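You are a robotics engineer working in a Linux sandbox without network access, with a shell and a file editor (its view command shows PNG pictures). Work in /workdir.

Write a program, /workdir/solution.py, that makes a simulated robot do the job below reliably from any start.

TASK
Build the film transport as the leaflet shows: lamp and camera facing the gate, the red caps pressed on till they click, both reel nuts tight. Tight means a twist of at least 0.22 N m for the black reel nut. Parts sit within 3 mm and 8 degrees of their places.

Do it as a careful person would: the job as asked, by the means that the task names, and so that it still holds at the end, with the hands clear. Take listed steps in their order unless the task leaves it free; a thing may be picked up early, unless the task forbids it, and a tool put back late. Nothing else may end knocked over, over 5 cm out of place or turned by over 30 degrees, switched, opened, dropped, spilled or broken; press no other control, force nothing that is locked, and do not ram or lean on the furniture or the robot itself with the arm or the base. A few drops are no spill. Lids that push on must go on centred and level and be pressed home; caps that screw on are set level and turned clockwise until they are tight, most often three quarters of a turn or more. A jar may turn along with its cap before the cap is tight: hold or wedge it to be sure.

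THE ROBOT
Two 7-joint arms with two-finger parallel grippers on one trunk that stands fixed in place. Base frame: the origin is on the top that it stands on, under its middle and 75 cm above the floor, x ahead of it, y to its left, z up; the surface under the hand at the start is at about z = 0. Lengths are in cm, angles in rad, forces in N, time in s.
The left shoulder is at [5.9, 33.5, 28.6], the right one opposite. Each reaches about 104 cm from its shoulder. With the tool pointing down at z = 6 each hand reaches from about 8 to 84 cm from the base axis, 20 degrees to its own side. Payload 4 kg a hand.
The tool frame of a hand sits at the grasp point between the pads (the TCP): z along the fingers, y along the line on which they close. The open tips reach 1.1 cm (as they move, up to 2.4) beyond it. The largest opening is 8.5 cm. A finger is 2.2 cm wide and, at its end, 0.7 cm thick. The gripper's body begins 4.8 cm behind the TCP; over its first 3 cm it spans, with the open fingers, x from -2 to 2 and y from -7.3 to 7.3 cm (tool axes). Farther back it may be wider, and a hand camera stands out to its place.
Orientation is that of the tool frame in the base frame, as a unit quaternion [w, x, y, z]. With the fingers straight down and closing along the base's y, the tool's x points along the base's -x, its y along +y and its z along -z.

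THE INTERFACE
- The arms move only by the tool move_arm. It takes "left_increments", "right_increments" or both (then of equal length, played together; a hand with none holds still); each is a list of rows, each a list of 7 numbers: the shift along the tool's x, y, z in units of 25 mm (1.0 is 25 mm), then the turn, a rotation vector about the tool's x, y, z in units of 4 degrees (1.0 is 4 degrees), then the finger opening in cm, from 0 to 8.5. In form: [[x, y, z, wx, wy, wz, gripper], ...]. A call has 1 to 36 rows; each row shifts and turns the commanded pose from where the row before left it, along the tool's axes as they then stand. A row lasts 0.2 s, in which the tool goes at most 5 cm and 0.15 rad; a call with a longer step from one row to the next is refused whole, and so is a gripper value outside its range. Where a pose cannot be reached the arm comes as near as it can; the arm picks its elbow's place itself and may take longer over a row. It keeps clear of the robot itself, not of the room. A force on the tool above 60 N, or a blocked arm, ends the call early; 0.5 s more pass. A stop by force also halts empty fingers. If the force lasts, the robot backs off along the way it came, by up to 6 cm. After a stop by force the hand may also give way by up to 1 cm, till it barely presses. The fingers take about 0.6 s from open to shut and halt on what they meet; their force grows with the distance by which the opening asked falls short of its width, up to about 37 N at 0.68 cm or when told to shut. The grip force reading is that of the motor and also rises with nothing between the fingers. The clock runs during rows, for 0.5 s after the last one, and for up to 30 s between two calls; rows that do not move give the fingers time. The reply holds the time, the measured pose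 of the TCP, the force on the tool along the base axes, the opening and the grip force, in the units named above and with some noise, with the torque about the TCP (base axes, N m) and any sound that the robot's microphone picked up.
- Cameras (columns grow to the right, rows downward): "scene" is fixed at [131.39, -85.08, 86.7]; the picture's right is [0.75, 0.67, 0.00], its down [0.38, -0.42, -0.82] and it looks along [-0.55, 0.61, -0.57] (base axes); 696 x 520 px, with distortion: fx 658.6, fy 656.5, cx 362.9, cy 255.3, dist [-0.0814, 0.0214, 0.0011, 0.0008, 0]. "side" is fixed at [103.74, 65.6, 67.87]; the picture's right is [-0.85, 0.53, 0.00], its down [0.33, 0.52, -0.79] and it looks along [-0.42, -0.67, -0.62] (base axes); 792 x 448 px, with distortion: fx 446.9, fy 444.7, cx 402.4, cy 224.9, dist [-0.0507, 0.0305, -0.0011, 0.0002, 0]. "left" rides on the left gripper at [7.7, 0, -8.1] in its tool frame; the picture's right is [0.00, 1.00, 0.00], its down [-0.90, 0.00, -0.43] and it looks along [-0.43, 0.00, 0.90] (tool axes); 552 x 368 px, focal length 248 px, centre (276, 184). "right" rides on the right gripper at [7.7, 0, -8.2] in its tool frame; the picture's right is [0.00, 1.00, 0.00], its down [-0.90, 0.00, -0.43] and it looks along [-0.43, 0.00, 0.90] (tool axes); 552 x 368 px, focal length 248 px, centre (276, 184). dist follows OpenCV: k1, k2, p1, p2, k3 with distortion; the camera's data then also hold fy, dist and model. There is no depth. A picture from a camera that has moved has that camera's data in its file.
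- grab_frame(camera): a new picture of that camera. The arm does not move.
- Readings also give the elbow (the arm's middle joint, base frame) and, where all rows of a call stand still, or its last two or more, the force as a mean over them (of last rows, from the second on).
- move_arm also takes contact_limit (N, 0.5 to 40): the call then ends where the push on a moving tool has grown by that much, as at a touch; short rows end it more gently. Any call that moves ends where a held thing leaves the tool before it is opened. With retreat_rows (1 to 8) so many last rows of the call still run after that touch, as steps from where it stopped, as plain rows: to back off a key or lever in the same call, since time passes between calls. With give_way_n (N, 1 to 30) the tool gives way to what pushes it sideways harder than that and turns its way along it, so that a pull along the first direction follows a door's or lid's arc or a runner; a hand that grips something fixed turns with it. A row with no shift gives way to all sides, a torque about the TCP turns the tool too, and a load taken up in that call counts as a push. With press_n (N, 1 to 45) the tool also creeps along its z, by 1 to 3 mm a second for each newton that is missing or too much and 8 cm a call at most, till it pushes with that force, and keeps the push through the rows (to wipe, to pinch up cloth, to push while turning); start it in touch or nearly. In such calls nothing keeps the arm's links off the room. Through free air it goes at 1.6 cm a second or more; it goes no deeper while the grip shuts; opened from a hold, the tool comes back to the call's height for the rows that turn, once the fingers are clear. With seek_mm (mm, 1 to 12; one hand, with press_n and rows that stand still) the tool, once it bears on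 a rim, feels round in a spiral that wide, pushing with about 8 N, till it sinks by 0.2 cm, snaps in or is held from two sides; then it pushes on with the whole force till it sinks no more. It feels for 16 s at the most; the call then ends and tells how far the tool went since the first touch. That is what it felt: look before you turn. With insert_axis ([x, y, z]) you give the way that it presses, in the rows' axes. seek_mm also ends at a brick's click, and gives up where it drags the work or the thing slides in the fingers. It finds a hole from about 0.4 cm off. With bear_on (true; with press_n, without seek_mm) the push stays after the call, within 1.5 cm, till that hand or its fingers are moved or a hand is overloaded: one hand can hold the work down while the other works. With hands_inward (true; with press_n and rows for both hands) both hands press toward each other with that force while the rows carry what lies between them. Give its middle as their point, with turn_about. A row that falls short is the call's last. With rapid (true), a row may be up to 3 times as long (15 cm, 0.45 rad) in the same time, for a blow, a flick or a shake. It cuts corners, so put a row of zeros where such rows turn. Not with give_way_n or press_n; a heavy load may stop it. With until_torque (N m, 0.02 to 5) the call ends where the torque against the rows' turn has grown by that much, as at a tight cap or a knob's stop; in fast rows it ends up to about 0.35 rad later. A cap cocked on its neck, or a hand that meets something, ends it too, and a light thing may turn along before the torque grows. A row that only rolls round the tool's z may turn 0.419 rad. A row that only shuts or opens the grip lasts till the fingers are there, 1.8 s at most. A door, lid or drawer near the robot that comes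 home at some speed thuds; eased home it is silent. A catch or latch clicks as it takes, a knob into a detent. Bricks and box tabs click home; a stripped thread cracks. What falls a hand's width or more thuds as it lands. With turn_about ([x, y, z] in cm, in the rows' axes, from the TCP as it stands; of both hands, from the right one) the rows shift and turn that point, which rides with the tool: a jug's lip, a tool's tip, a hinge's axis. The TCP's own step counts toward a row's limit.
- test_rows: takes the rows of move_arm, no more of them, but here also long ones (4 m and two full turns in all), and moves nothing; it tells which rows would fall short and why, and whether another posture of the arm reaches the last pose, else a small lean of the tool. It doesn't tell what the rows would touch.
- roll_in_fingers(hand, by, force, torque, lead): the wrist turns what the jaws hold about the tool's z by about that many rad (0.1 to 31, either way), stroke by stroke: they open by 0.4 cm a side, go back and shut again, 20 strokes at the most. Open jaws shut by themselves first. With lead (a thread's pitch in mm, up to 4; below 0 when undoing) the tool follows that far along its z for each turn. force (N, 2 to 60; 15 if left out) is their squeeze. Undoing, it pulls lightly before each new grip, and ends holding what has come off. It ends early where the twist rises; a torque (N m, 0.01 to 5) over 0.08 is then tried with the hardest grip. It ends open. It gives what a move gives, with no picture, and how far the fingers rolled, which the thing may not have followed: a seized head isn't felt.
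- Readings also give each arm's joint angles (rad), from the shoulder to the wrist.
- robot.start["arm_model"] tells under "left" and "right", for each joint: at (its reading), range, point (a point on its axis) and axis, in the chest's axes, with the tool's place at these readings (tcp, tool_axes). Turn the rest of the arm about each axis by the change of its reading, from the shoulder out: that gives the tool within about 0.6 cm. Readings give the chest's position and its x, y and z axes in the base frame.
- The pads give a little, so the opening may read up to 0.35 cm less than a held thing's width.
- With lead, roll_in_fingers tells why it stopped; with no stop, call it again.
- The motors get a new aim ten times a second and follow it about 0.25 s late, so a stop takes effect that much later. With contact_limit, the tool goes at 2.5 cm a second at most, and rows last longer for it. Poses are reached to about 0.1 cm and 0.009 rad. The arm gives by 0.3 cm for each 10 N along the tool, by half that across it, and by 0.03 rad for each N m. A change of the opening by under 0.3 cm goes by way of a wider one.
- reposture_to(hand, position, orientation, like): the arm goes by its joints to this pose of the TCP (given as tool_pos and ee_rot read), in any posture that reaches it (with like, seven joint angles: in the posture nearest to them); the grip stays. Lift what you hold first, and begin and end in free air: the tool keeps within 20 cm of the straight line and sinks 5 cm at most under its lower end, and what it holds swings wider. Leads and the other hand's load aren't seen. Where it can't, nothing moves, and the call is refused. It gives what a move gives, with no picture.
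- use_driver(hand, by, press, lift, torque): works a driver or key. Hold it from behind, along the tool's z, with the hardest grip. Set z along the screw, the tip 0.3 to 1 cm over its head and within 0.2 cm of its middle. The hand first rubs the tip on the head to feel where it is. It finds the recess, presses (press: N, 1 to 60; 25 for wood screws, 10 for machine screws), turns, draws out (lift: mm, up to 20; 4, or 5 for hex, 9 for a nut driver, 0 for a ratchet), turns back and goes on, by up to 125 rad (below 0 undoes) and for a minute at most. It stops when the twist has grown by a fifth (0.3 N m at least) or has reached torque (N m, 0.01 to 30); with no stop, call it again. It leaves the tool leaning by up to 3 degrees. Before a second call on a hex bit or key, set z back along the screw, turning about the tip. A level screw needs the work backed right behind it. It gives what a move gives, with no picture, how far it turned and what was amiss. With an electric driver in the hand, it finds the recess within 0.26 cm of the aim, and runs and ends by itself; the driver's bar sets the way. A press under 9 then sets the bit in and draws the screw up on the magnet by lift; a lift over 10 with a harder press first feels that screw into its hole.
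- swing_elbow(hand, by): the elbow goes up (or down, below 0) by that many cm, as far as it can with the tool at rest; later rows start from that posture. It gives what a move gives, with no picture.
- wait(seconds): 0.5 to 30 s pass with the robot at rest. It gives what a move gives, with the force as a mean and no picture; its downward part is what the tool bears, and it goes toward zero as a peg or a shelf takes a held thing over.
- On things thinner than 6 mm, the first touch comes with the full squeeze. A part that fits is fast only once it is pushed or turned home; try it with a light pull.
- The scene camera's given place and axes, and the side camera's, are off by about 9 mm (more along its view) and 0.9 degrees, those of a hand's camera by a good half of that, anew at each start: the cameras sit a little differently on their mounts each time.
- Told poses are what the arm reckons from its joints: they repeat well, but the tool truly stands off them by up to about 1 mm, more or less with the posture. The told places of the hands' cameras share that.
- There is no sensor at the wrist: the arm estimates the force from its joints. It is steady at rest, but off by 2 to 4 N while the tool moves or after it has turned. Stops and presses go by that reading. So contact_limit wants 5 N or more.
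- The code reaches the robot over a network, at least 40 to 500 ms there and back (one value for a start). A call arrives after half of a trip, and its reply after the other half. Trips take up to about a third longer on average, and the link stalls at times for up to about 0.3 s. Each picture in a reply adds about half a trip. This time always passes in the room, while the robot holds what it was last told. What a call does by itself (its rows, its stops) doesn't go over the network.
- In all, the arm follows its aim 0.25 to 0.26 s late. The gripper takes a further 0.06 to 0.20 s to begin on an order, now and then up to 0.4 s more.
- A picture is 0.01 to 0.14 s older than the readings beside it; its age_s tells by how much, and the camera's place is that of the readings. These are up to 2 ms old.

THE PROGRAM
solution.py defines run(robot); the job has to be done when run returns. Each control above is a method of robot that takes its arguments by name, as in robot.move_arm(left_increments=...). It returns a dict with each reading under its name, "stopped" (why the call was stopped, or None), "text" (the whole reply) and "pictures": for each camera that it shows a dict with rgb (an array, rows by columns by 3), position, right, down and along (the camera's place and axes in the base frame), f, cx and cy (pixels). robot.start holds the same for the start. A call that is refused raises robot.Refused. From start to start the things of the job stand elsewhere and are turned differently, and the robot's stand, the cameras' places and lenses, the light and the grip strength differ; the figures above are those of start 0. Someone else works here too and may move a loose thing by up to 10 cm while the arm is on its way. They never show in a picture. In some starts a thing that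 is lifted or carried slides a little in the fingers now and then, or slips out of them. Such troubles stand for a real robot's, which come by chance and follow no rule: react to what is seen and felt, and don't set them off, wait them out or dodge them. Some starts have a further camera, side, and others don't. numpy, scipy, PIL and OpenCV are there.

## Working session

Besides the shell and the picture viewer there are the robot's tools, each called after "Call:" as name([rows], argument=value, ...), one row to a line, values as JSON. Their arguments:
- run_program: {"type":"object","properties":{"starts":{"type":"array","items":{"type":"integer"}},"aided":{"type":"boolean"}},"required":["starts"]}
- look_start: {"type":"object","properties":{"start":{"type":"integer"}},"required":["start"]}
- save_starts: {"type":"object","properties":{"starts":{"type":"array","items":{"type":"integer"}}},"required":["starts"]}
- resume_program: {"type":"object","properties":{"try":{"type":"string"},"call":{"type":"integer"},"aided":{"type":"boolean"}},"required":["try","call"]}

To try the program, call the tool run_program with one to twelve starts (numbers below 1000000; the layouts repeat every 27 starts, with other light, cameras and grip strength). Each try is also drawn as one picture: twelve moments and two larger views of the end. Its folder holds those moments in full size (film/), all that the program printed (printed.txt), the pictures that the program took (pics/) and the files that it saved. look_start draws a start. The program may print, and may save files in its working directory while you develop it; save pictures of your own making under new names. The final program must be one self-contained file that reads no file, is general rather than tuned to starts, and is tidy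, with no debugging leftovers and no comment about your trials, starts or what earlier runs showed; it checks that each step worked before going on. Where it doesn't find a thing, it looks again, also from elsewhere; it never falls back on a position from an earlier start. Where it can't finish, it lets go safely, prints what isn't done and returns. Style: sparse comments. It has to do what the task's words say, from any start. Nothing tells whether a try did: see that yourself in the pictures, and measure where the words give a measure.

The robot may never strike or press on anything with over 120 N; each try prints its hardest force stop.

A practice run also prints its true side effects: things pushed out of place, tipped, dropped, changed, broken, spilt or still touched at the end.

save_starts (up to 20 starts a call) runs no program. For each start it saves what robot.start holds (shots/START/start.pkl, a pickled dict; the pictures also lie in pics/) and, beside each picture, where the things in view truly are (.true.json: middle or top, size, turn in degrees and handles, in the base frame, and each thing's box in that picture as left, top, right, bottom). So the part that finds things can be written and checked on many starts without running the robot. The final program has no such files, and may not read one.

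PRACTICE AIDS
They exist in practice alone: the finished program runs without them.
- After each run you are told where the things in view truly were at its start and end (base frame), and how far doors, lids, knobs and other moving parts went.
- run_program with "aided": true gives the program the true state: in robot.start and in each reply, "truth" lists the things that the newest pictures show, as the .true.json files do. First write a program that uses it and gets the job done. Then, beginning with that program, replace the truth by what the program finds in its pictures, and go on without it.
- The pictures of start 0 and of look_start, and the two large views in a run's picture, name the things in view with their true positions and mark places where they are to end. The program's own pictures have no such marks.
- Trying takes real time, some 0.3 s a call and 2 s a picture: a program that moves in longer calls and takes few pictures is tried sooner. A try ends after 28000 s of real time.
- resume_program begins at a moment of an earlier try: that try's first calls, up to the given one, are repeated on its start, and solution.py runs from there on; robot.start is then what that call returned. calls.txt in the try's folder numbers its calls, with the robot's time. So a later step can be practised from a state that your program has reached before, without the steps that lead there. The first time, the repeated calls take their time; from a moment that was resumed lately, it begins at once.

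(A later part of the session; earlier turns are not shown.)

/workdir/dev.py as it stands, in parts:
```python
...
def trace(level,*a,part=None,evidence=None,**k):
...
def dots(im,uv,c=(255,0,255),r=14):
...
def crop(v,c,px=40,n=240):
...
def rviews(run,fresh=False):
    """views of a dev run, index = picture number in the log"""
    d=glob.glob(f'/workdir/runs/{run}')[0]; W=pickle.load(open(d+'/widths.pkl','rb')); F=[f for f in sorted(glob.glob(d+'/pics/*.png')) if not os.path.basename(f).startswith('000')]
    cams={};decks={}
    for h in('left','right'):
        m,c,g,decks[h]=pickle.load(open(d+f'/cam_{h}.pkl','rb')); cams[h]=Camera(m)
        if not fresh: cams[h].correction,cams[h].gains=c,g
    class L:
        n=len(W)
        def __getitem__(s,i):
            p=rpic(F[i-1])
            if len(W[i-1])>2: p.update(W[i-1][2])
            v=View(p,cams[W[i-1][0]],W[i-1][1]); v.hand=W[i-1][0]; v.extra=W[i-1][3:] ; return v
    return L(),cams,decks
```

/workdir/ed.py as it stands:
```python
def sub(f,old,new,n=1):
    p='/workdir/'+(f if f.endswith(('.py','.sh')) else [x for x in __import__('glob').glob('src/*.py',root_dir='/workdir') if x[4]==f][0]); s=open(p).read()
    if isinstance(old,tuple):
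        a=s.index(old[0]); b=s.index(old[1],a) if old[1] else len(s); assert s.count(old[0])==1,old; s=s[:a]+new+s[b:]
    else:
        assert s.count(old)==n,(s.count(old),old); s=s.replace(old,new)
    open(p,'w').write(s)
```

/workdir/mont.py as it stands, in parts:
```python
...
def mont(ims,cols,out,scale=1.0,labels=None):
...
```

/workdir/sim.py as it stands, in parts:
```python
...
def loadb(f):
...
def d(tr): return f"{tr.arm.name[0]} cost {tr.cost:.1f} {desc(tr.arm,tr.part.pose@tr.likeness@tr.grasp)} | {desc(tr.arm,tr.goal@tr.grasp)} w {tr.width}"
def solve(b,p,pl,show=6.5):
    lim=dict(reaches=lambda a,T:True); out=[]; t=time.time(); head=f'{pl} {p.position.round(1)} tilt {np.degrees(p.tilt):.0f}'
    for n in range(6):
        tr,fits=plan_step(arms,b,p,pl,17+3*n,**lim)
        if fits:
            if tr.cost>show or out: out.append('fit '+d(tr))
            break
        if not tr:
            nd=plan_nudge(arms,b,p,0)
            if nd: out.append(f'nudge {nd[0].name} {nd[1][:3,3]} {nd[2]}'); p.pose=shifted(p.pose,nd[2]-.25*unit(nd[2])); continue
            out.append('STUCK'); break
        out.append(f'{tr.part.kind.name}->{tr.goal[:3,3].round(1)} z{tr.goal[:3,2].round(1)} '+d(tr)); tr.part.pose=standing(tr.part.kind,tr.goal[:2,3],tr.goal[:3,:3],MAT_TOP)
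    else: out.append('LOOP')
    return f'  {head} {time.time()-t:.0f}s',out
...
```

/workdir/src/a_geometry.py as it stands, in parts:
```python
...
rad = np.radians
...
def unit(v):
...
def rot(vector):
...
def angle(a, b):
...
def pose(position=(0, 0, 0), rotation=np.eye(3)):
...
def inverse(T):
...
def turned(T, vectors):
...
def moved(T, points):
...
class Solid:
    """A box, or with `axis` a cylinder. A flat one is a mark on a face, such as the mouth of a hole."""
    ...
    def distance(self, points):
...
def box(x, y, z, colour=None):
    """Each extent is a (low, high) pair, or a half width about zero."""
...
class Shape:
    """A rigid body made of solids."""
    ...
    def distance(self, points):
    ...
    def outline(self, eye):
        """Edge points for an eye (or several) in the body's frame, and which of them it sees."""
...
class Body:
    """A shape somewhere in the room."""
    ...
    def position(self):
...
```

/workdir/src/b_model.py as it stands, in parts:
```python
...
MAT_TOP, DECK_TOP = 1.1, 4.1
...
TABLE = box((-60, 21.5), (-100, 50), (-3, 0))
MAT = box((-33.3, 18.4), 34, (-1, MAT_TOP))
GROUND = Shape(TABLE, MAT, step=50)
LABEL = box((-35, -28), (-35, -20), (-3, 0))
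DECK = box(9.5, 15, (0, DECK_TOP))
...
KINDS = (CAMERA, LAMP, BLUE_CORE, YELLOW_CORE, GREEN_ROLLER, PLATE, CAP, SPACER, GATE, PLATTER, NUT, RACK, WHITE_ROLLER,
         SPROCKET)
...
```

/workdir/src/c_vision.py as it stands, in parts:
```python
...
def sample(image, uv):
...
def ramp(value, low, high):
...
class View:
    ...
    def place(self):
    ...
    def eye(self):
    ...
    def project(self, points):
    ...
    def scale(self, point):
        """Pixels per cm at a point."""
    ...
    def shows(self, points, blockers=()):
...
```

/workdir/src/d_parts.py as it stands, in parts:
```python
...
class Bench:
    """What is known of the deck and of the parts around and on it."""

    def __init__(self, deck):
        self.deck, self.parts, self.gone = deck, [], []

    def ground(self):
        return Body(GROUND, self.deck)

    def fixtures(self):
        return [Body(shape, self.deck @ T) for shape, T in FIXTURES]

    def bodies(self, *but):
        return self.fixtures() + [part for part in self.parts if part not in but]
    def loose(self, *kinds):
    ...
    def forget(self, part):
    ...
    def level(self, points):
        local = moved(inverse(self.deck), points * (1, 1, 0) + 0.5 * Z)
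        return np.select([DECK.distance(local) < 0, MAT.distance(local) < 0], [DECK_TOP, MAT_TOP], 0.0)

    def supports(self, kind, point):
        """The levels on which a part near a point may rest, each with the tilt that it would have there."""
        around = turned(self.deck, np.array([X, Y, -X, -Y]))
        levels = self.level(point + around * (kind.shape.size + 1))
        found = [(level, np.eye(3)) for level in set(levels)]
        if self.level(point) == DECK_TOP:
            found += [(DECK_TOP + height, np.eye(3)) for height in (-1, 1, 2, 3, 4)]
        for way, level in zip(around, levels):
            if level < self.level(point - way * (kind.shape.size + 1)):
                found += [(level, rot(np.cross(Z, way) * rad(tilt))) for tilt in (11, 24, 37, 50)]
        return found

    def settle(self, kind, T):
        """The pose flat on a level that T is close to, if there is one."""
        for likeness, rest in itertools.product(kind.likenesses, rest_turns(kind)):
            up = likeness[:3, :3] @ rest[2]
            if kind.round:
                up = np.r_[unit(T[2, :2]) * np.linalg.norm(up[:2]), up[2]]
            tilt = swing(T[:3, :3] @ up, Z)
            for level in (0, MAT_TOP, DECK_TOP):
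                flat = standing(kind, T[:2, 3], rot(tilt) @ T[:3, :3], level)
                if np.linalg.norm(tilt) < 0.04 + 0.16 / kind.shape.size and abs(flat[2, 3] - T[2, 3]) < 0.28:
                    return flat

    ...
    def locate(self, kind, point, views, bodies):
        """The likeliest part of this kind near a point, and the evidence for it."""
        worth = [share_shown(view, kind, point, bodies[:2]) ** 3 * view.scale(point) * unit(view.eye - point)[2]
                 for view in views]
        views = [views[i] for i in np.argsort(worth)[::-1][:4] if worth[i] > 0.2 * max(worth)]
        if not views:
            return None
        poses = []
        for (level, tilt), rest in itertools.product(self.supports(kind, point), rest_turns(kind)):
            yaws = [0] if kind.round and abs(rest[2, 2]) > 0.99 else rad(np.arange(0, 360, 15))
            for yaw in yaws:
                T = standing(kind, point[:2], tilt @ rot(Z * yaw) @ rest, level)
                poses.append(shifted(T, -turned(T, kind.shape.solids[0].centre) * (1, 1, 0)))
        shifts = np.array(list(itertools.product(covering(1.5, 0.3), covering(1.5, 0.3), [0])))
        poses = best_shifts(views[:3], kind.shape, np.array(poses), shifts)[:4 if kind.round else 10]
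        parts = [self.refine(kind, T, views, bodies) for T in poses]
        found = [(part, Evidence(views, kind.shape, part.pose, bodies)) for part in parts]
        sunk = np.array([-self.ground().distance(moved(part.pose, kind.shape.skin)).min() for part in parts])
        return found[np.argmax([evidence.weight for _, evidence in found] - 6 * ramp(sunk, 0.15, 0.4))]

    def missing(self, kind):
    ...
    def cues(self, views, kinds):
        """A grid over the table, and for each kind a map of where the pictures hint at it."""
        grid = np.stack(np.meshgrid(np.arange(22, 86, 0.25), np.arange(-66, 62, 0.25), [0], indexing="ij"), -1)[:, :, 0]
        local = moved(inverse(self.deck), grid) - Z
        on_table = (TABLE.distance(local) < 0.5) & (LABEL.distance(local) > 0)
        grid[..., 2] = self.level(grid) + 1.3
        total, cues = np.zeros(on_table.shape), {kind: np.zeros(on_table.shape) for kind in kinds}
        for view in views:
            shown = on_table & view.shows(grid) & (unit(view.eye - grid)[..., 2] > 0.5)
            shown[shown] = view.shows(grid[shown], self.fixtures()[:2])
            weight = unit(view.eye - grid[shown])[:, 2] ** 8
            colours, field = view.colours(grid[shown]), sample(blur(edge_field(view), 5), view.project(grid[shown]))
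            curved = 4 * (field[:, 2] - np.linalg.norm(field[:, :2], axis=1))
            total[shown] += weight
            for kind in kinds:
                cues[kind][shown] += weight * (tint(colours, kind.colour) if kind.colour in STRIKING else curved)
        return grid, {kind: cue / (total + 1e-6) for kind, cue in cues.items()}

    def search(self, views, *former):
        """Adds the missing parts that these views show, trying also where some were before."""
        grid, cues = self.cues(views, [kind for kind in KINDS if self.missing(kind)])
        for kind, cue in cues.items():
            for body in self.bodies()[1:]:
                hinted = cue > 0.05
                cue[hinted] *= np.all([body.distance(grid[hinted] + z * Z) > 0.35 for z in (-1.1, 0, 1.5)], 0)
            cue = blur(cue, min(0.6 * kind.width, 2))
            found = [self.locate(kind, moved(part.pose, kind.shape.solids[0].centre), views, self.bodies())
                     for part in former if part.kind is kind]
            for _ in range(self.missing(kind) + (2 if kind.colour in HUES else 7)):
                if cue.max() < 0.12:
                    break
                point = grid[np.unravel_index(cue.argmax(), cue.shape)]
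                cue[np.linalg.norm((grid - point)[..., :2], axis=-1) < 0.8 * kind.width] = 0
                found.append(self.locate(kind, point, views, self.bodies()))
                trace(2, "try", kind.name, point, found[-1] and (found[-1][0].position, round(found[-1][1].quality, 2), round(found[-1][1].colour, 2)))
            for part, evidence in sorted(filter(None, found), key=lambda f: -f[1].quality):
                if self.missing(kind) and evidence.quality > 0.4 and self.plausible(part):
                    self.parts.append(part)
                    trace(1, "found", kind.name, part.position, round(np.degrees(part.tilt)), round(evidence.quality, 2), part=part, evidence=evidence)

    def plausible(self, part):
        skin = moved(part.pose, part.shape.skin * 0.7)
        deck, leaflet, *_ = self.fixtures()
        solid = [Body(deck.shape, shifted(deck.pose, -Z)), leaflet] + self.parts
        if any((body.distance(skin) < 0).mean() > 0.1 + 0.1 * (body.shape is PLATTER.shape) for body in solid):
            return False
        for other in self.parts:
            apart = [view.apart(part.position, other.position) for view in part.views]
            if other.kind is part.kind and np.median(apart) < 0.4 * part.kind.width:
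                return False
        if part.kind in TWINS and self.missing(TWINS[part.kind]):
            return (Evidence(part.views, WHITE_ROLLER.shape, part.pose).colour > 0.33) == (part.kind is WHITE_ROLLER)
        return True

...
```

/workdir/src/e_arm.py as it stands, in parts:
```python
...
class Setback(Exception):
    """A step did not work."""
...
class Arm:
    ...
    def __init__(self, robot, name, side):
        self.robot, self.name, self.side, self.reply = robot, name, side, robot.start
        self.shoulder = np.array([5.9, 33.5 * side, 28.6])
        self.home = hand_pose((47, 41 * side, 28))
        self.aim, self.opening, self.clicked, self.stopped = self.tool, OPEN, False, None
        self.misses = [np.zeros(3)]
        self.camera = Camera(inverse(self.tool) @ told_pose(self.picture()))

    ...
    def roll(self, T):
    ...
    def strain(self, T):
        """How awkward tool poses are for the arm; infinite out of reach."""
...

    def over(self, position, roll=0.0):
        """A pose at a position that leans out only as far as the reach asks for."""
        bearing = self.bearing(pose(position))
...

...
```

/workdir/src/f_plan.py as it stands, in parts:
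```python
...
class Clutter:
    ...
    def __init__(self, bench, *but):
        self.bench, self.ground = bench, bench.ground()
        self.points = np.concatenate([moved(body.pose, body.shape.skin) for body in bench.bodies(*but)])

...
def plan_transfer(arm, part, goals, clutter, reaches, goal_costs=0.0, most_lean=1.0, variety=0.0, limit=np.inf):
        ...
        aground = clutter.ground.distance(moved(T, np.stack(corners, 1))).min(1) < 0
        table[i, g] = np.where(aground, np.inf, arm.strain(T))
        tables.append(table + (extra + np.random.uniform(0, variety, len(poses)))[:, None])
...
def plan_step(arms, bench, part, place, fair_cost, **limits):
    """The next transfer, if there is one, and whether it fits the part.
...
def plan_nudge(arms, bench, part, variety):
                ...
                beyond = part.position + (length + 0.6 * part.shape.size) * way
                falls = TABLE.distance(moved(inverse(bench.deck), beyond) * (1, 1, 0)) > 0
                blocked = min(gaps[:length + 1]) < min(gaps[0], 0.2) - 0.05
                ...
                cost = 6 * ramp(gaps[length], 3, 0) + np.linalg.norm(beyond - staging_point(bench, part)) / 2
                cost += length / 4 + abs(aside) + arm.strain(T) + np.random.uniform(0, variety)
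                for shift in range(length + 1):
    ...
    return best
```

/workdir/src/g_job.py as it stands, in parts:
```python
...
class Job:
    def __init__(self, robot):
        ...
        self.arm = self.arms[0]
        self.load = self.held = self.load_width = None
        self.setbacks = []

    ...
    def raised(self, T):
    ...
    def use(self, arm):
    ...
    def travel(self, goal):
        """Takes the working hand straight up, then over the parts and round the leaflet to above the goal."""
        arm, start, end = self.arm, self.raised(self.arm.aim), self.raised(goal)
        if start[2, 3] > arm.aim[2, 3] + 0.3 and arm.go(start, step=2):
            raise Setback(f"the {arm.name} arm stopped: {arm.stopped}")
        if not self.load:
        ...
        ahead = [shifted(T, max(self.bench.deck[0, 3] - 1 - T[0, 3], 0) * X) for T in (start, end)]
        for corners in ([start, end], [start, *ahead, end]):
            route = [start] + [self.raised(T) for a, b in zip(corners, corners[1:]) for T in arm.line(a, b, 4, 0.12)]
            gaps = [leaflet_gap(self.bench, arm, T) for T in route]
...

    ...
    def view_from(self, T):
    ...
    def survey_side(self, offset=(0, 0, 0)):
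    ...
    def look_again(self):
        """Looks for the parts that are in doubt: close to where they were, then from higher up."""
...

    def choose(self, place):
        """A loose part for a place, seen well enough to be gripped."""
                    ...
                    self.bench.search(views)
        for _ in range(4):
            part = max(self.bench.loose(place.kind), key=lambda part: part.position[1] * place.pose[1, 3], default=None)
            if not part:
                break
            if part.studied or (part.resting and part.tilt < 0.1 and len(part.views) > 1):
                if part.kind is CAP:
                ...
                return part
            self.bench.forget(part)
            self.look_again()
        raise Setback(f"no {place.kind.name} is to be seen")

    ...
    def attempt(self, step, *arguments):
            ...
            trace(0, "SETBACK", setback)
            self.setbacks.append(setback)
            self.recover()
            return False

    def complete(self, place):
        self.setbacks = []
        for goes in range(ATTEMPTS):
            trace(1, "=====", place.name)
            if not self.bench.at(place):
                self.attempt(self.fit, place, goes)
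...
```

```bash
cd /workdir && cat > t13.py <<'E'
from sim import *
import sys
def edge(run,pics):
    V,cams,decks=rviews(run); ims=[]
    b,p,pl=loadb(f'runs/{run}/dbg/bench080.pkl'); print(b.deck,decks['right'][:2],decks['left'][:2])
    for i in pics:
        v=V[i]; im,f=crop(v,p.position,30,330)
        for z in (0,MAT_TOP): dots(im,f(moved(b.deck,np.array([(18.4,y,z) for y in np.arange(-34,34,.5)]))),(255,0,255) if z else (0,255,0))
        pp,vis=p.shape.outline(moved(inverse(p.pose),v.eye)); dots(im,f(moved(p.pose,pp[vis]))); ims.append(im)
    cv2.imwrite('v/a.png',np.hstack(ims))
    tr,_=plan_step(arms,b,p,pl,17,reaches=lambda a,T:True); print(d(tr),p.pose@tr.likeness@tr.grasp,tr.openings)
edge('015_start225',[77,78,79,80])
E
sed -i "s/head=f'{pl} /head=f'{pl.name} /" sim.py; python3 t13.py; grep -A1 "contact_limit.*\[ 7[56]" runs/015_start225/all.txt | grep "move_arm r" | cut -c1-120 | head -12
```

```text
[[ 1.     0.004 -0.    56.995]
 [-0.004  1.    -0.    -3.211]
 [ 0.     0.     1.     0.   ]
 [ 0.     0.     0.     1.   ]] [[ 1.     0.003  0.    57.064]
 [-0.003  1.     0.    -3.05 ]] [[ 1.     0.001  0.    57.173]
 [-0.001  1.     0.    -3.034]]
r cost 3.1 lean 15 roll -10 span 63 | lean 15 roll 13 span 53 w 1.8 [[  0.966  -0.      0.259  76.031]
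 [ -0.     -1.     -0.    -21.202]
 [  0.259   0.     -0.966   3.125]
 [  0.      0.      0.      1.   ]] [np.float64(3.8), np.float64(3.8)]
[645|21m|p77] move_arm r {'right_increments': 19, 'contact_limit': 7} [ 75.86 -21.12 3.58] F [-0.7 -0.8 0.7] w 3.89 J [ 
[675|21m|p81] move_arm r {'right_increments': 19, 'contact_limit': 7} [ 75.84 -21.22 3.57] F [-3.2 -2.6 4.2] w 3.89 J [ 
[704|22m|p85] move_arm r {'right_increments': 19, 'contact_limit': 7} [ 75.77 -21.19 3.56] F [-0.7 -0.1 -0.5] w 3.89 J [
[733|23m|p89] move_arm r {'right_increments': 19, 'contact_limit': 7} [ 75.89 -21.26 3.59] F [-0.9 1.6 2.1] w 3.8 J [ 0.
[763|24m|p93] move_arm r {'right_increments': 19, 'contact_limit': 7} [ 75.86 -21.25 3.57] F [-0.3 -0.1 2.5] w 3.76 J [ 
[792|24m|p97] move_arm r {'right_increments': 19, 'contact_limit': 7} [ 75.85 -21.26 3.58] F [ 0.5 -0.9 3.4] w 3.84 J [ 
[822|25m|p101] move_arm r {'right_increments': 19, 'contact_limit': 7} [ 75.85 -21.17 3.58] F [-1.2 -0.7 1.9] w 3.8 J [ 
[851|26m|p105] move_arm r {'right_increments': 19, 'contact_limit': 7} [ 75.78 -21.29 3.6 ] F [-2.3 1. 1.5] w 3.76 J [ 0
[879|27m|p109] move_arm r {'right_increments': 19, 'contact_limit': 7} [ 76.85 -21.24 3.1 ] F [ 3.6 3. -2.1] w 2.75 J [ 
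[880|27m|p109] move_arm r {'right_increments': 1} [ 76.85 -21.21 3.12] F [ 3.1 2.9 -0.5] w 1.81 J [ 0.1 1.2 -0.5 0.8 0.5
```

View /workdir/v/a.png

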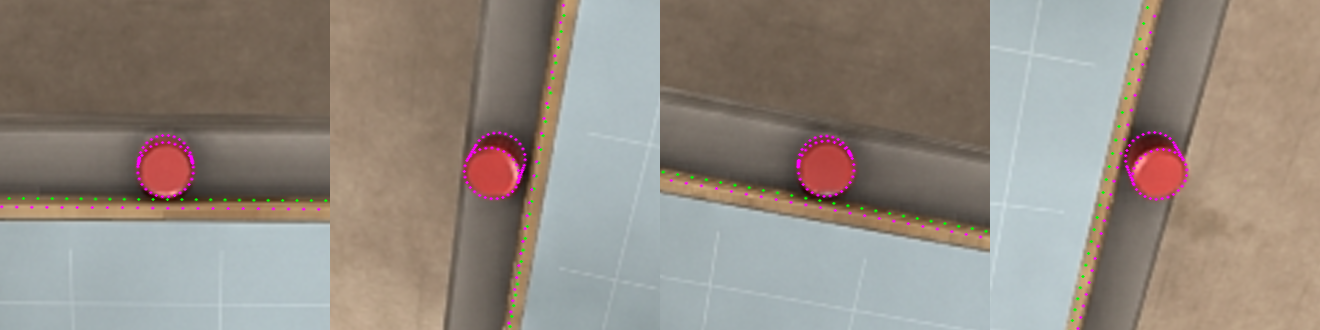

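```bash
cd /workdir && grep "calibrated\|gripped" runs/015_start217/out.txt | head -9 | cut -c1-110; grep "pick" runs/015_start217/out.txt | sed -n '2,4p;7,8p;12p' | cut -c1-130; grep "found \(sprocket\|white\|pressure\|brass\)" runs/015_start217/out.txt | cut -c1-110; grep "try sprocket" runs/015_start217/all.txt | sed 's/np.float..//g' | cut -c1-120 | awk '{k=$0} / \[ 7[0-3][.0-9]* -3[5-9]/' | head -12; grep "try sprocket" runs/015_start217/all.txt | sed 's/np.float..//g' | cut -c1-120 | sed -n '9,24p'
cat > t14.py <<'E'
from dev import *
V,cams,decks=rviews('015_start217'); c=np.array([71.5,-37.2,1.6]); ims=[];lab=[]
for i in range(3,116):
    v=V[i]
    if v.shows(c[None])[0]: ims.append(crop(v,c,24,160)[0]); lab.append(f'{i} {v.scale(c):.0f}px {unit(v.eye-c)[2]:.2f}')
mont(ims[:24],8,'v/a.png',1,lab[:24])
E
python3 t14.py
```

```text
[38|1m|p6] calibrated left [51.9 -3.25] [ 0.1 0.64 -0.8 ]
[69|2m|p17] calibrated right [51.98 -3.03] [ 0.35 -0.22 0.28]
[125|4m|p25] gripped 2.21 2.2
[173|6m|p31] gripped 2.72 3.12
[206|7m|p35] gripped 2.4 2.38
[250|8m|p40] gripped 2.4 2.38
[295|11m|p43] gripped 3.39 3.4
[323|12m|p46] gripped 3.39 3.4
[356|13m|p49] gripped 0.0 1.6
[166|6m|p31] pick left pressure plate [69.32 13.03 1.61] cost 13.8 lean [ 7.48 12.5 ] err 75
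[198|7m|p35] pick left pressure plate [69.37 13.04 1.63] cost 9.8 lean [ 6.81 12.5 ] err 74
[243|8m|p40] pick left pressure plate [60.25 23.98 1.57] cost 11.5 lean [50. 30.] err 80
[349|12m|p49] pick left brass spacer [41.37 16.62 1.6 ] cost 2.0 lean [0. 0.] err 0
[380|13m|p53] pick left brass spacer [50.15 15.64 1.6 ] cost 2.2 lean [0. 0.] err 0
[2520|65m|p751] pick right sprocket [ 71.4 -37.18 1.68] cost 9.4 lean [10.86 30. ] err 37
[85|3m|p24] found pressure plate [69.39 13.02 1.79] 74 0.61
[85|3m|p24] found brass spacer [ 69.62 -25.72 1.6 ] 0 0.76
[85|3m|p24] found brass spacer [41.42 16.56 1.6 ] 0 0.69
[85|3m|p24] found white roller [71.59 25.74 1.7 ] 35 0.73
[85|3m|p24] found white roller [ 64.11 -42.54 1. ] 0 0.66
[154|5m|p30] found pressure plate [69.32 13. 1.61] 75 0.76
[189|7m|p34] found pressure plate [69.4 13.02 1.63] 74 0.82
[231|8m|p39] found pressure plate [60.27 24.01 1.57] 80 0.76
[372|13m|p52] found brass spacer [50.19 15.73 1.6 ] 0 0.86
[446|15m|p61] found white roller [71.57 25.7 1.63] 35 0.75
[2499|64m|p747] found sprocket [ 71.39 -37.2 1.8 ] 35 0.51
[2514|64m|p750] found sprocket [ 71.38 -37.17 1.68] 37 0.56
[85|3m|p24] try sprocket [ 70.25 -36. 2.4 ] (([ 70.85, -34.53, 2.44]), 0.27, 0.76)
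[85|3m|p24] try sprocket [ 71.75 -37.75 1.3 ] (([ 71.2 , -37.31, 1.78]), 0.32, 0.69)
[524|18m|p75] try sprocket [ 70.25 -36. 2.4 ] (([ 70.98, -35.01, 1.36]), 0.16, 0.68)
[524|18m|p75] try sprocket [ 71.75 -37.75 1.3 ] (([ 71.11, -36.54, 1.42]), 0.36, 0.69)
[594|20m|p99] try sprocket [ 70.25 -36. 2.4 ] (([ 71.34, -34.57, 1.36]), 0.16, 0.72)
[594|20m|p99] try sprocket [ 71.75 -37.75 1.3 ] (([ 71.31, -37.4 , 1.34]), 0.28, 0.71)
[614|20m|p107] try sprocket [ 70.5 -36. 1.3] (([ 70.86, -34.56, 2.44]), 0.14, 0.69)
[614|20m|p107] try sprocket [ 71.5 -38. 1.3] (([ 71.18, -37.61, 1.34]), 0.32, 0.72)
[690|23m|p131] try sprocket [ 70. -36.25 2.4 ] (([ 71.01, -35.04, 1.34]), 0.16, 0.68)
[690|23m|p131] try sprocket [ 71.75 -37.75 1.3 ] (([ 71.18, -36.57, 1.22]), 0.32, 0.69)
[709|23m|p139] try sprocket [ 70.5 -35.75 1.3 ] (([ 70.8 , -34.59, 2.44]), 0.13, 0.75)
[709|23m|p139] try sprocket [ 71.5 -37.75 1.3 ] (([ 71.34, -36.88, 1.34]), 0.31, 0.68)
[154|5m|p30] try sprocket [71.25 28.25 1.3 ] (([72.32, 28.92, 2.44]), 0.1, 0.76)
[154|5m|p30] try sprocket [70.25 10.75 2.4 ] (([71.61, 10.18, 0.89]), 0.2, 0.89)
[154|5m|p30] try sprocket [66.5 14. 2.4] (([66.84, 15.48, 2.76]), 0.18, 0.94)
[154|5m|p30] try sprocket [57.5 10. 5.4] (([58.68, 11.46, 7.44]), 0.04, 0.7)
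[154|5m|p30] try sprocket [61.75 11. 2.4 ] (([62.01, 10.16, 3.01]), 0.26, 0.87)
[154|5m|p30] try sprocket [61. -3.25 5.4 ] (([61.67, -2.63, 2.94]), 0.11, 0.89)
[154|5m|p30] try sprocket [60. -1. 5.4] (([61.52, -2.59, 2.89]), 0.09, 0.91)
[154|5m|p30] try sprocket [70.75 23.75 1.3 ] (([71.48, 22.38, 1.59]), 0.09, 0.74)
[189|7m|p34] try sprocket [71.25 28.25 1.3 ] (([72.33, 28.94, 2.44]), 0.11, 0.76)
[189|7m|p34] try sprocket [70.25 10.75 2.4 ] (([71.64, 10.03, 1.46]), 0.16, 0.82)
[189|7m|p34] try sprocket [57.5 10. 5.4] (([58.68, 11.47, 7.44]), 0.03, 0.67)
[189|7m|p34] try sprocket [60.75 -3. 5.4 ] (([61.63, -2.98, 2.89]), 0.13, 0.89)
[189|7m|p34] try sprocket [68.25 15. 2.4 ] (([68.73, 16.26, 1.38]), 0.14, 0.88)
[189|7m|p34] try sprocket [70.75 23.75 1.3 ] (([71.51, 22.32, 1.56]), 0.11, 0.79)
[189|7m|p34] try sprocket [61.75 11. 2.4 ] (([62.06, 10.14, 3.01]), 0.28, 0.85)
[189|7m|p34] try sprocket [65.25 14.5 2.4 ] (([66.24, 15.94, 2.44]), 0.12, 0.91)
```

View /workdir/v/a.png

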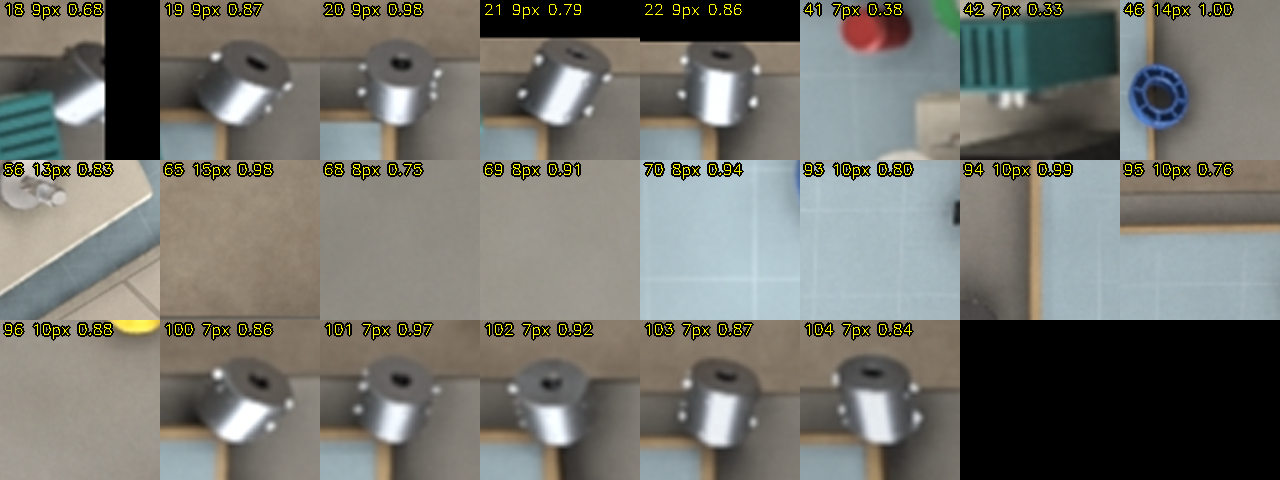

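```bash
cd /workdir && grep -h "gripped .* 3.12" runs/01*/out.txt | awk '{printf $3" "}'; echo; python3 - <<'E'
from ed import sub
sub('dev.py',"sorted(glob.glob(d+'/pics/*.png'))","sorted(glob.glob(d+'/pics/*.png'),key=lambda f:int(os.path.basename(f).split('_')[0]))")
E
cat > t15.py <<'E'
# where is the board's edge really, in the first deck frame?
from dev import *
for run in sorted(glob.glob('runs/015_*'))[:12]:
    V,cams,decks=rviews(run[5:]); out=[]
    for h,rng in(('left',range(7,14)),('right',range(18,25))):
        D=decks[h]; s=1 if h=='left' else -1
        for name,pts,n in(('x',np.array([(18.4,s*y,MAT_TOP) for y in np.arange(4,32,.5)]),X),('y',np.array([(x,s*34,MAT_TOP) for x in np.arange(-15,17,.5)]),s*Y)):
            off=np.arange(-1.5,1.01,.05); prof=[]
            for i in rng:
                v=V[i]; P=moved(D,(pts[:,None]+off[:,None]*n)); ok=v.shows(P).all(1)&((v.eye-P[:,20])@n<0)&(unit(v.eye-P[:,20])[:,2]>.75)
                if ok.sum(): c=sample(np.float32(v.rgb),v.project(P[ok]))*v.camera.gains; prof.append(np.log(c[...,0]/c[...,2]))
            if prof:
                p=np.median(np.concatenate(prof),0); g=np.gradient(p); out.append(f'{h[0]}{name} {off[g.argmax()]:.2f}..{off[g.argmin()]:.2f}')
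        out.append(f'deck {D[0,3]:.2f} {D[1,3]:.2f} {np.degrees(D[1,0]):.2f} |')
    print(run[-3:],*out)
E
python3 t15.py
```

```text
3.07 3.12 3.14 2.4 3.14 3.08 3.08 3.08 3.13 3.07 3.12 2.72 
216 lx -0.55..0.05 ly -0.55..0.05 deck 56.92 -2.95 0.03 | rx -0.50..0.05 ry -0.60..0.00 deck 57.04 -3.11 -0.16 |
217 lx -0.30..0.25 ly -0.50..0.05 deck 51.90 -3.25 0.19 | rx -0.45..0.15 ry -0.55..0.00 deck 51.98 -3.03 -0.13 |
218 lx -0.50..0.10 ly -0.50..0.05 deck 56.92 1.94 -0.07 | rx -0.35..-0.35 ry -0.50..0.10 deck 57.12 1.98 -0.12 |
219 lx -0.35..0.25 ly -0.45..0.25 deck 52.14 -3.17 0.10 | rx -0.50..0.15 ry -0.50..0.05 deck 52.00 -2.97 0.02 |
221 lx -0.45..0.15 ly -0.35..0.25 deck 51.93 -8.21 -0.14 | rx -1.50..-1.50 ry -0.60..0.05 deck 52.05 -8.03 0.00 |
222 lx -0.50..0.05 ly -0.50..0.10 deck 57.10 -3.13 -0.01 | rx -0.55..0.05 ry -0.55..0.05 deck 57.00 -3.05 -0.08 |
224 lx -0.50..0.10 ly -0.50..0.05 deck 57.06 2.04 -0.05 | rx -0.50..0.05 ry -0.45..0.10 deck 56.97 2.05 0.05 |
225 lx -0.55..0.05 ly -0.50..0.10 deck 57.17 -3.03 -0.03 | rx -0.45..0.10 ry -0.45..0.10 deck 57.06 -3.05 -0.15 |
226 lx -0.50..0.05 ly -0.55..0.05 deck 57.12 -3.04 0.03 | rx -0.45..0.10 ry -0.50..0.10 deck 57.06 -2.93 0.02 |
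230 lx -0.45..0.15 ly -0.50..0.10 deck 51.86 -8.07 0.11 | rx -0.45..0.15 ry -0.55..0.10 deck 52.09 -8.03 -0.05 |
231 lx -0.50..0.05 ly -0.40..0.20 deck 57.10 7.11 -0.07 | rx -0.50..0.10 ry -0.45..0.15 deck 57.10 7.04 -0.05 |
241 lx -0.50..0.10 ly -0.45..0.20 deck 57.15 -8.21 0.02 | rx -0.50..0.05 ry -0.95..-0.95 deck 57.08 -8.13 -0.14 |/workdir/t15.py:11: RuntimeWarning: divide by zero encountered in divide
  if ok.sum(): c=sample(np.float32(v.rgb),v.project(P[ok]))*v.camera.gains; prof.append(np.log(c[...,0]/c[...,2]))
/workdir/t15.py:11: RuntimeWarning: divide by zero encountered in log
  if ok.sum(): c=sample(np.float32(v.rgb),v.project(P[ok]))*v.camera.gains; prof.append(np.log(c[...,0]/c[...,2]))
/workdir/t15.py:11: RuntimeWarning: invalid value encountered in divide
  if ok.sum(): c=sample(np.float32(v.rgb),v.project(P[ok]))*v.camera.gains; prof.append(np.log(c[...,0]/c[...,2]))
```

```bash
cd /workdir && python3 - <<'E'
from ed import sub
sub('b','''MAT = box((-33.3, 18.4), 34, (-1, MAT_TOP))
GROUND = Shape(TABLE, MAT, step=50)
''','''MAT = box((-33.3, 18.5), 34.1, (-1, MAT_TOP))
''')
sub('d','''        self.deck, self.parts, self.gone = deck, [], []

    def ground(self):
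        return Body(GROUND, self.deck)
''','''        self.origin = self.deck = deck
        self.parts, self.gone, self.suspects = [], [], {}
        self.least_quality = dict.fromkeys(KINDS, 0.4)

    def ground(self, margin=0.0):
        return Body(Shape(TABLE, Solid(MAT.centre, MAT.half + margin * (X + Y)), step=50), self.origin)
''')
sub('d','''    """What is known of the deck and of the parts around and on it."""
''','''    """What is known of the deck and of the parts around and on it.

    `gone` are parts whose last pose is in doubt. `suspects` are things that nearly passed for a part.
    """
''')
sub('d','''        local = moved(inverse(self.deck), points * (1, 1, 0) + 0.5 * Z)''','''        local = moved(inverse(self.origin), points * (1, 1, 0) + 0.5 * Z)''')
sub('d',('        around = turned(self.deck, np.array([X, Y, -X, -Y]))','    def settle'),'''        ways = rot(np.outer(np.arange(16) * np.pi / 8, Z)) @ self.origin[:3, 0]
        levels = self.level(point + ways * (kind.shape.size + 1))
        found = [(level, np.eye(3)) for level in set(levels)]
        if self.level(point) == DECK_TOP:
            found += [(DECK_TOP + height, np.eye(3)) for height in (-1, 1, 2, 3, 4)]
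        falling = levels < np.roll(levels, 8)
        downhill, off_corner = list(ways[::4][falling[::4]]), unit(ways[falling].sum(0))
        if falling.any() and all(angle(way, off_corner) > 0.3 for way in downhill):
            downhill.append(off_corner)
        for way, tilt in itertools.product(downhill, rad((11, 24, 37, 50))):
            found.append((self.level(point + way * (kind.shape.size + 1)), rot(np.cross(Z, way) * tilt)))
        return found

''')
sub('d','''        sunk = np.array([-self.ground().distance(''','''        ground = self.ground()
        sunk = np.array([-ground.distance(''')
sub('d',('                if self.missing(kind) and evidence.quality > 0.4','                    trace(1, "found"'),'''                if not (self.missing(kind) and evidence.quality > 0.2 and self.plausible(part)):
                    continue
                if evidence.quality < self.least_quality[kind]:
                    self.suspects[part] = evidence.quality
                else:
                    self.parts.append(part)
''')
sub('d','''    def plausible(self, part):''','''    def pop_suspect(self, kind):
        """Takes the likeliest suspect for a kind off the list, with the others at that spot."""
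        suspects = [part for part in self.suspects if part.kind is kind and self.plausible(part)]
        best = max(suspects, key=self.suspects.get, default=None)
        for part in suspects:
            if np.linalg.norm(part.position - best.position) < 4:
                del self.suspects[part]
        return best

    def plausible(self, part):''')
sub('f','bench, bench.ground()','bench, bench.ground(0.15)')
sub('f','TABLE.distance(moved(inverse(bench.deck), beyond)','TABLE.distance(moved(inverse(bench.origin), beyond)')
sub('d','local = moved(inverse(self.deck), grid) - Z','local = moved(inverse(self.origin), grid) - Z')
sub('g',('    def choose(self, place):','''        for _ in range(4):
            part = max('''),'''    def look_for(self, kind):
        """Makes sure that a loose part of a kind is known: looks at what may be one, then all over the table."""
        bench = self.bench
        self.look_again()
        for arm in sorted(self.arms, key=lambda arm: arm is not self.arm):
            if not bench.loose(kind):
                bench.gone += filter(None, [bench.pop_suspect(kind) for _ in range(3)][::-1])
                self.look_again()
            if not bench.loose(kind):
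                self.use(arm)
                views = self.survey_side(np.random.uniform((-4, -4, -3), (4, 11, 4)))
                bench.search(views + [self.view_from(arm.over(bench.deck[:3, 3] + 20 * Z))])
        if not bench.loose(kind):
            bench.least_quality[kind] = max(bench.least_quality[kind] - 0.02, 0.3)
            raise Setback(f"no {kind.name} is to be seen")

    def choose(self, place):
        """A loose part for a place, seen well enough to be gripped."""
''')
sub('g','''            part = max(self.bench.loose(place.kind), key=lambda part: part.position[1] * place.pose[1, 3], default=None)
            if not part:
                break
''','''            self.look_for(place.kind)
            part = max(self.bench.loose(place.kind), key=lambda part: part.position[1] * place.pose[1, 3])
''')
sub('g','''            self.bench.forget(part)
            self.look_again()
        raise Setback(f"no {place.kind.name} is to be seen")''','''            self.bench.forget(part)
        raise Setback(f"the {place.kind.name} cannot be made out")''')
# memory of failed poses
sub('e','''        self.misses = [np.zeros(3)]
''','''        self.misses, self.failures = [np.zeros(3)], []
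''')
sub('e','''    def over(self, position''','''    def misgivings(self, T):
        """A cost for working at poses round the far side of the leaflet, or like those that have failed."""
        cost = 4 * ramp(-self.side * T[..., 1, 3], 12, 22) * ramp(T[..., 0, 3], 52, 42)
        for failed in self.failures:
            alike = (T[..., :3, 1] @ failed[:3, 1]) ** 2 * ramp(angle(T[..., :3, 2], failed[:3, 2]), 1.2, 0)
            cost += (0.5 + 2 * alike) * (np.linalg.norm(T[..., :3, 3] - failed[:3, 3], axis=-1) < 5)
        return cost

    def over(self, position''')
sub('f','np.where(aground, np.inf, arm.strain(T))','np.where(aground, np.inf, arm.strain(T) + arm.misgivings(T))')
sub('f','abs(aside) + arm.strain(T) + np.random','abs(aside) + arm.strain(T) + arm.misgivings(T) + np.random')
sub('g','''        arm, start, end = self.arm, self.raised(self.arm.aim), self.raised(goal)
''','''        arm, start, end = self.arm, self.raised(self.arm.aim), self.raised(goal)
        self.goal = goal
''')
sub('g','''        self.load = self.held = self.load_width = None
''','''        self.goal = self.arm.aim
        self.load = self.held = self.load_width = None
''')
sub('g','''            self.setbacks.append(setback)
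''','''            self.setbacks.append(setback)
            self.arm.failures.append(self.goal)
''')
sub('g','''    def complete(self, place):
        self.setbacks = []
''','''    def complete(self, place):
        self.setbacks = []
        for arm in self.arms:
            arm.failures = []
''')
sub('g','''        for corners in ([start, end], [start, *ahead, end]):
''','''        ahead = [T if np.isfinite(arm.strain(T)) else arm.over(T[:3, 3], arm.roll(T)) for T in ahead]
        for corners in ([start, end], [start, *ahead, end]):
''')
E
cat > t16.py <<'E'
from dev import *
import dev
for run in sys.argv[1:]:
    V,cams,decks=rviews(run); views=[V[i] for i in range(3,25)]; b=Bench(decks['right']); t=time.time(); b.search(views)
    print(run,len(b.parts),f'{time.time()-t:.0f}s',[(p.kind.name,p.position.round(1).tolist(),round(np.degrees(p.tilt)),round(float(p.evidence.quality),2)) for p in b.parts if p.evidence.quality<.52],'SUS',[(p.kind.name,p.position.round(1).tolist(),round(float(q),2)) for p,q in b.suspects.items()],flush=True)
E
(python3 t16.py 015_start217 015_start226 015_start216 015_start218 015_start219 015_start221 > v/o1.txt &  python3 t16.py 015_start222 015_start224 015_start225 015_start230 015_start231 015_start241 > v/o2.txt; wait); cat v/o1.txt v/o2.txt
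```

```text
015_start217 20 33s [] SUS [('sprocket', [71.1, -34.5, 2.5], 0.32), ('sprocket', [70.8, -34.5, 2.4], 0.27), ('sprocket', [68.4, 10.0, 1.3], 0.24), ('sprocket', [71.1, -27.8, 2.3], 0.23), ('sprocket', [71.1, -37.4, 1.6], 0.23)]
015_start226 20 32s [] SUS [('white roller', [54.8, 32.6, 1.6], 0.35), ('white roller', [54.8, 32.7, 1.3], 0.32)]
015_start216 21 34s [] SUS []
015_start218 21 35s [] SUS []
015_start219 21 29s [] SUS []
015_start221 21 34s [] SUS []
015_start222 21 30s [] SUS []
015_start224 21 34s [] SUS []
015_start225 21 35s [] SUS []
015_start230 21 30s [('film gate', [33.0, -36.8, 3.4], 0, 0.51)] SUS []
015_start231 21 32s [] SUS []
015_start241 21 33s [] SUS []
```

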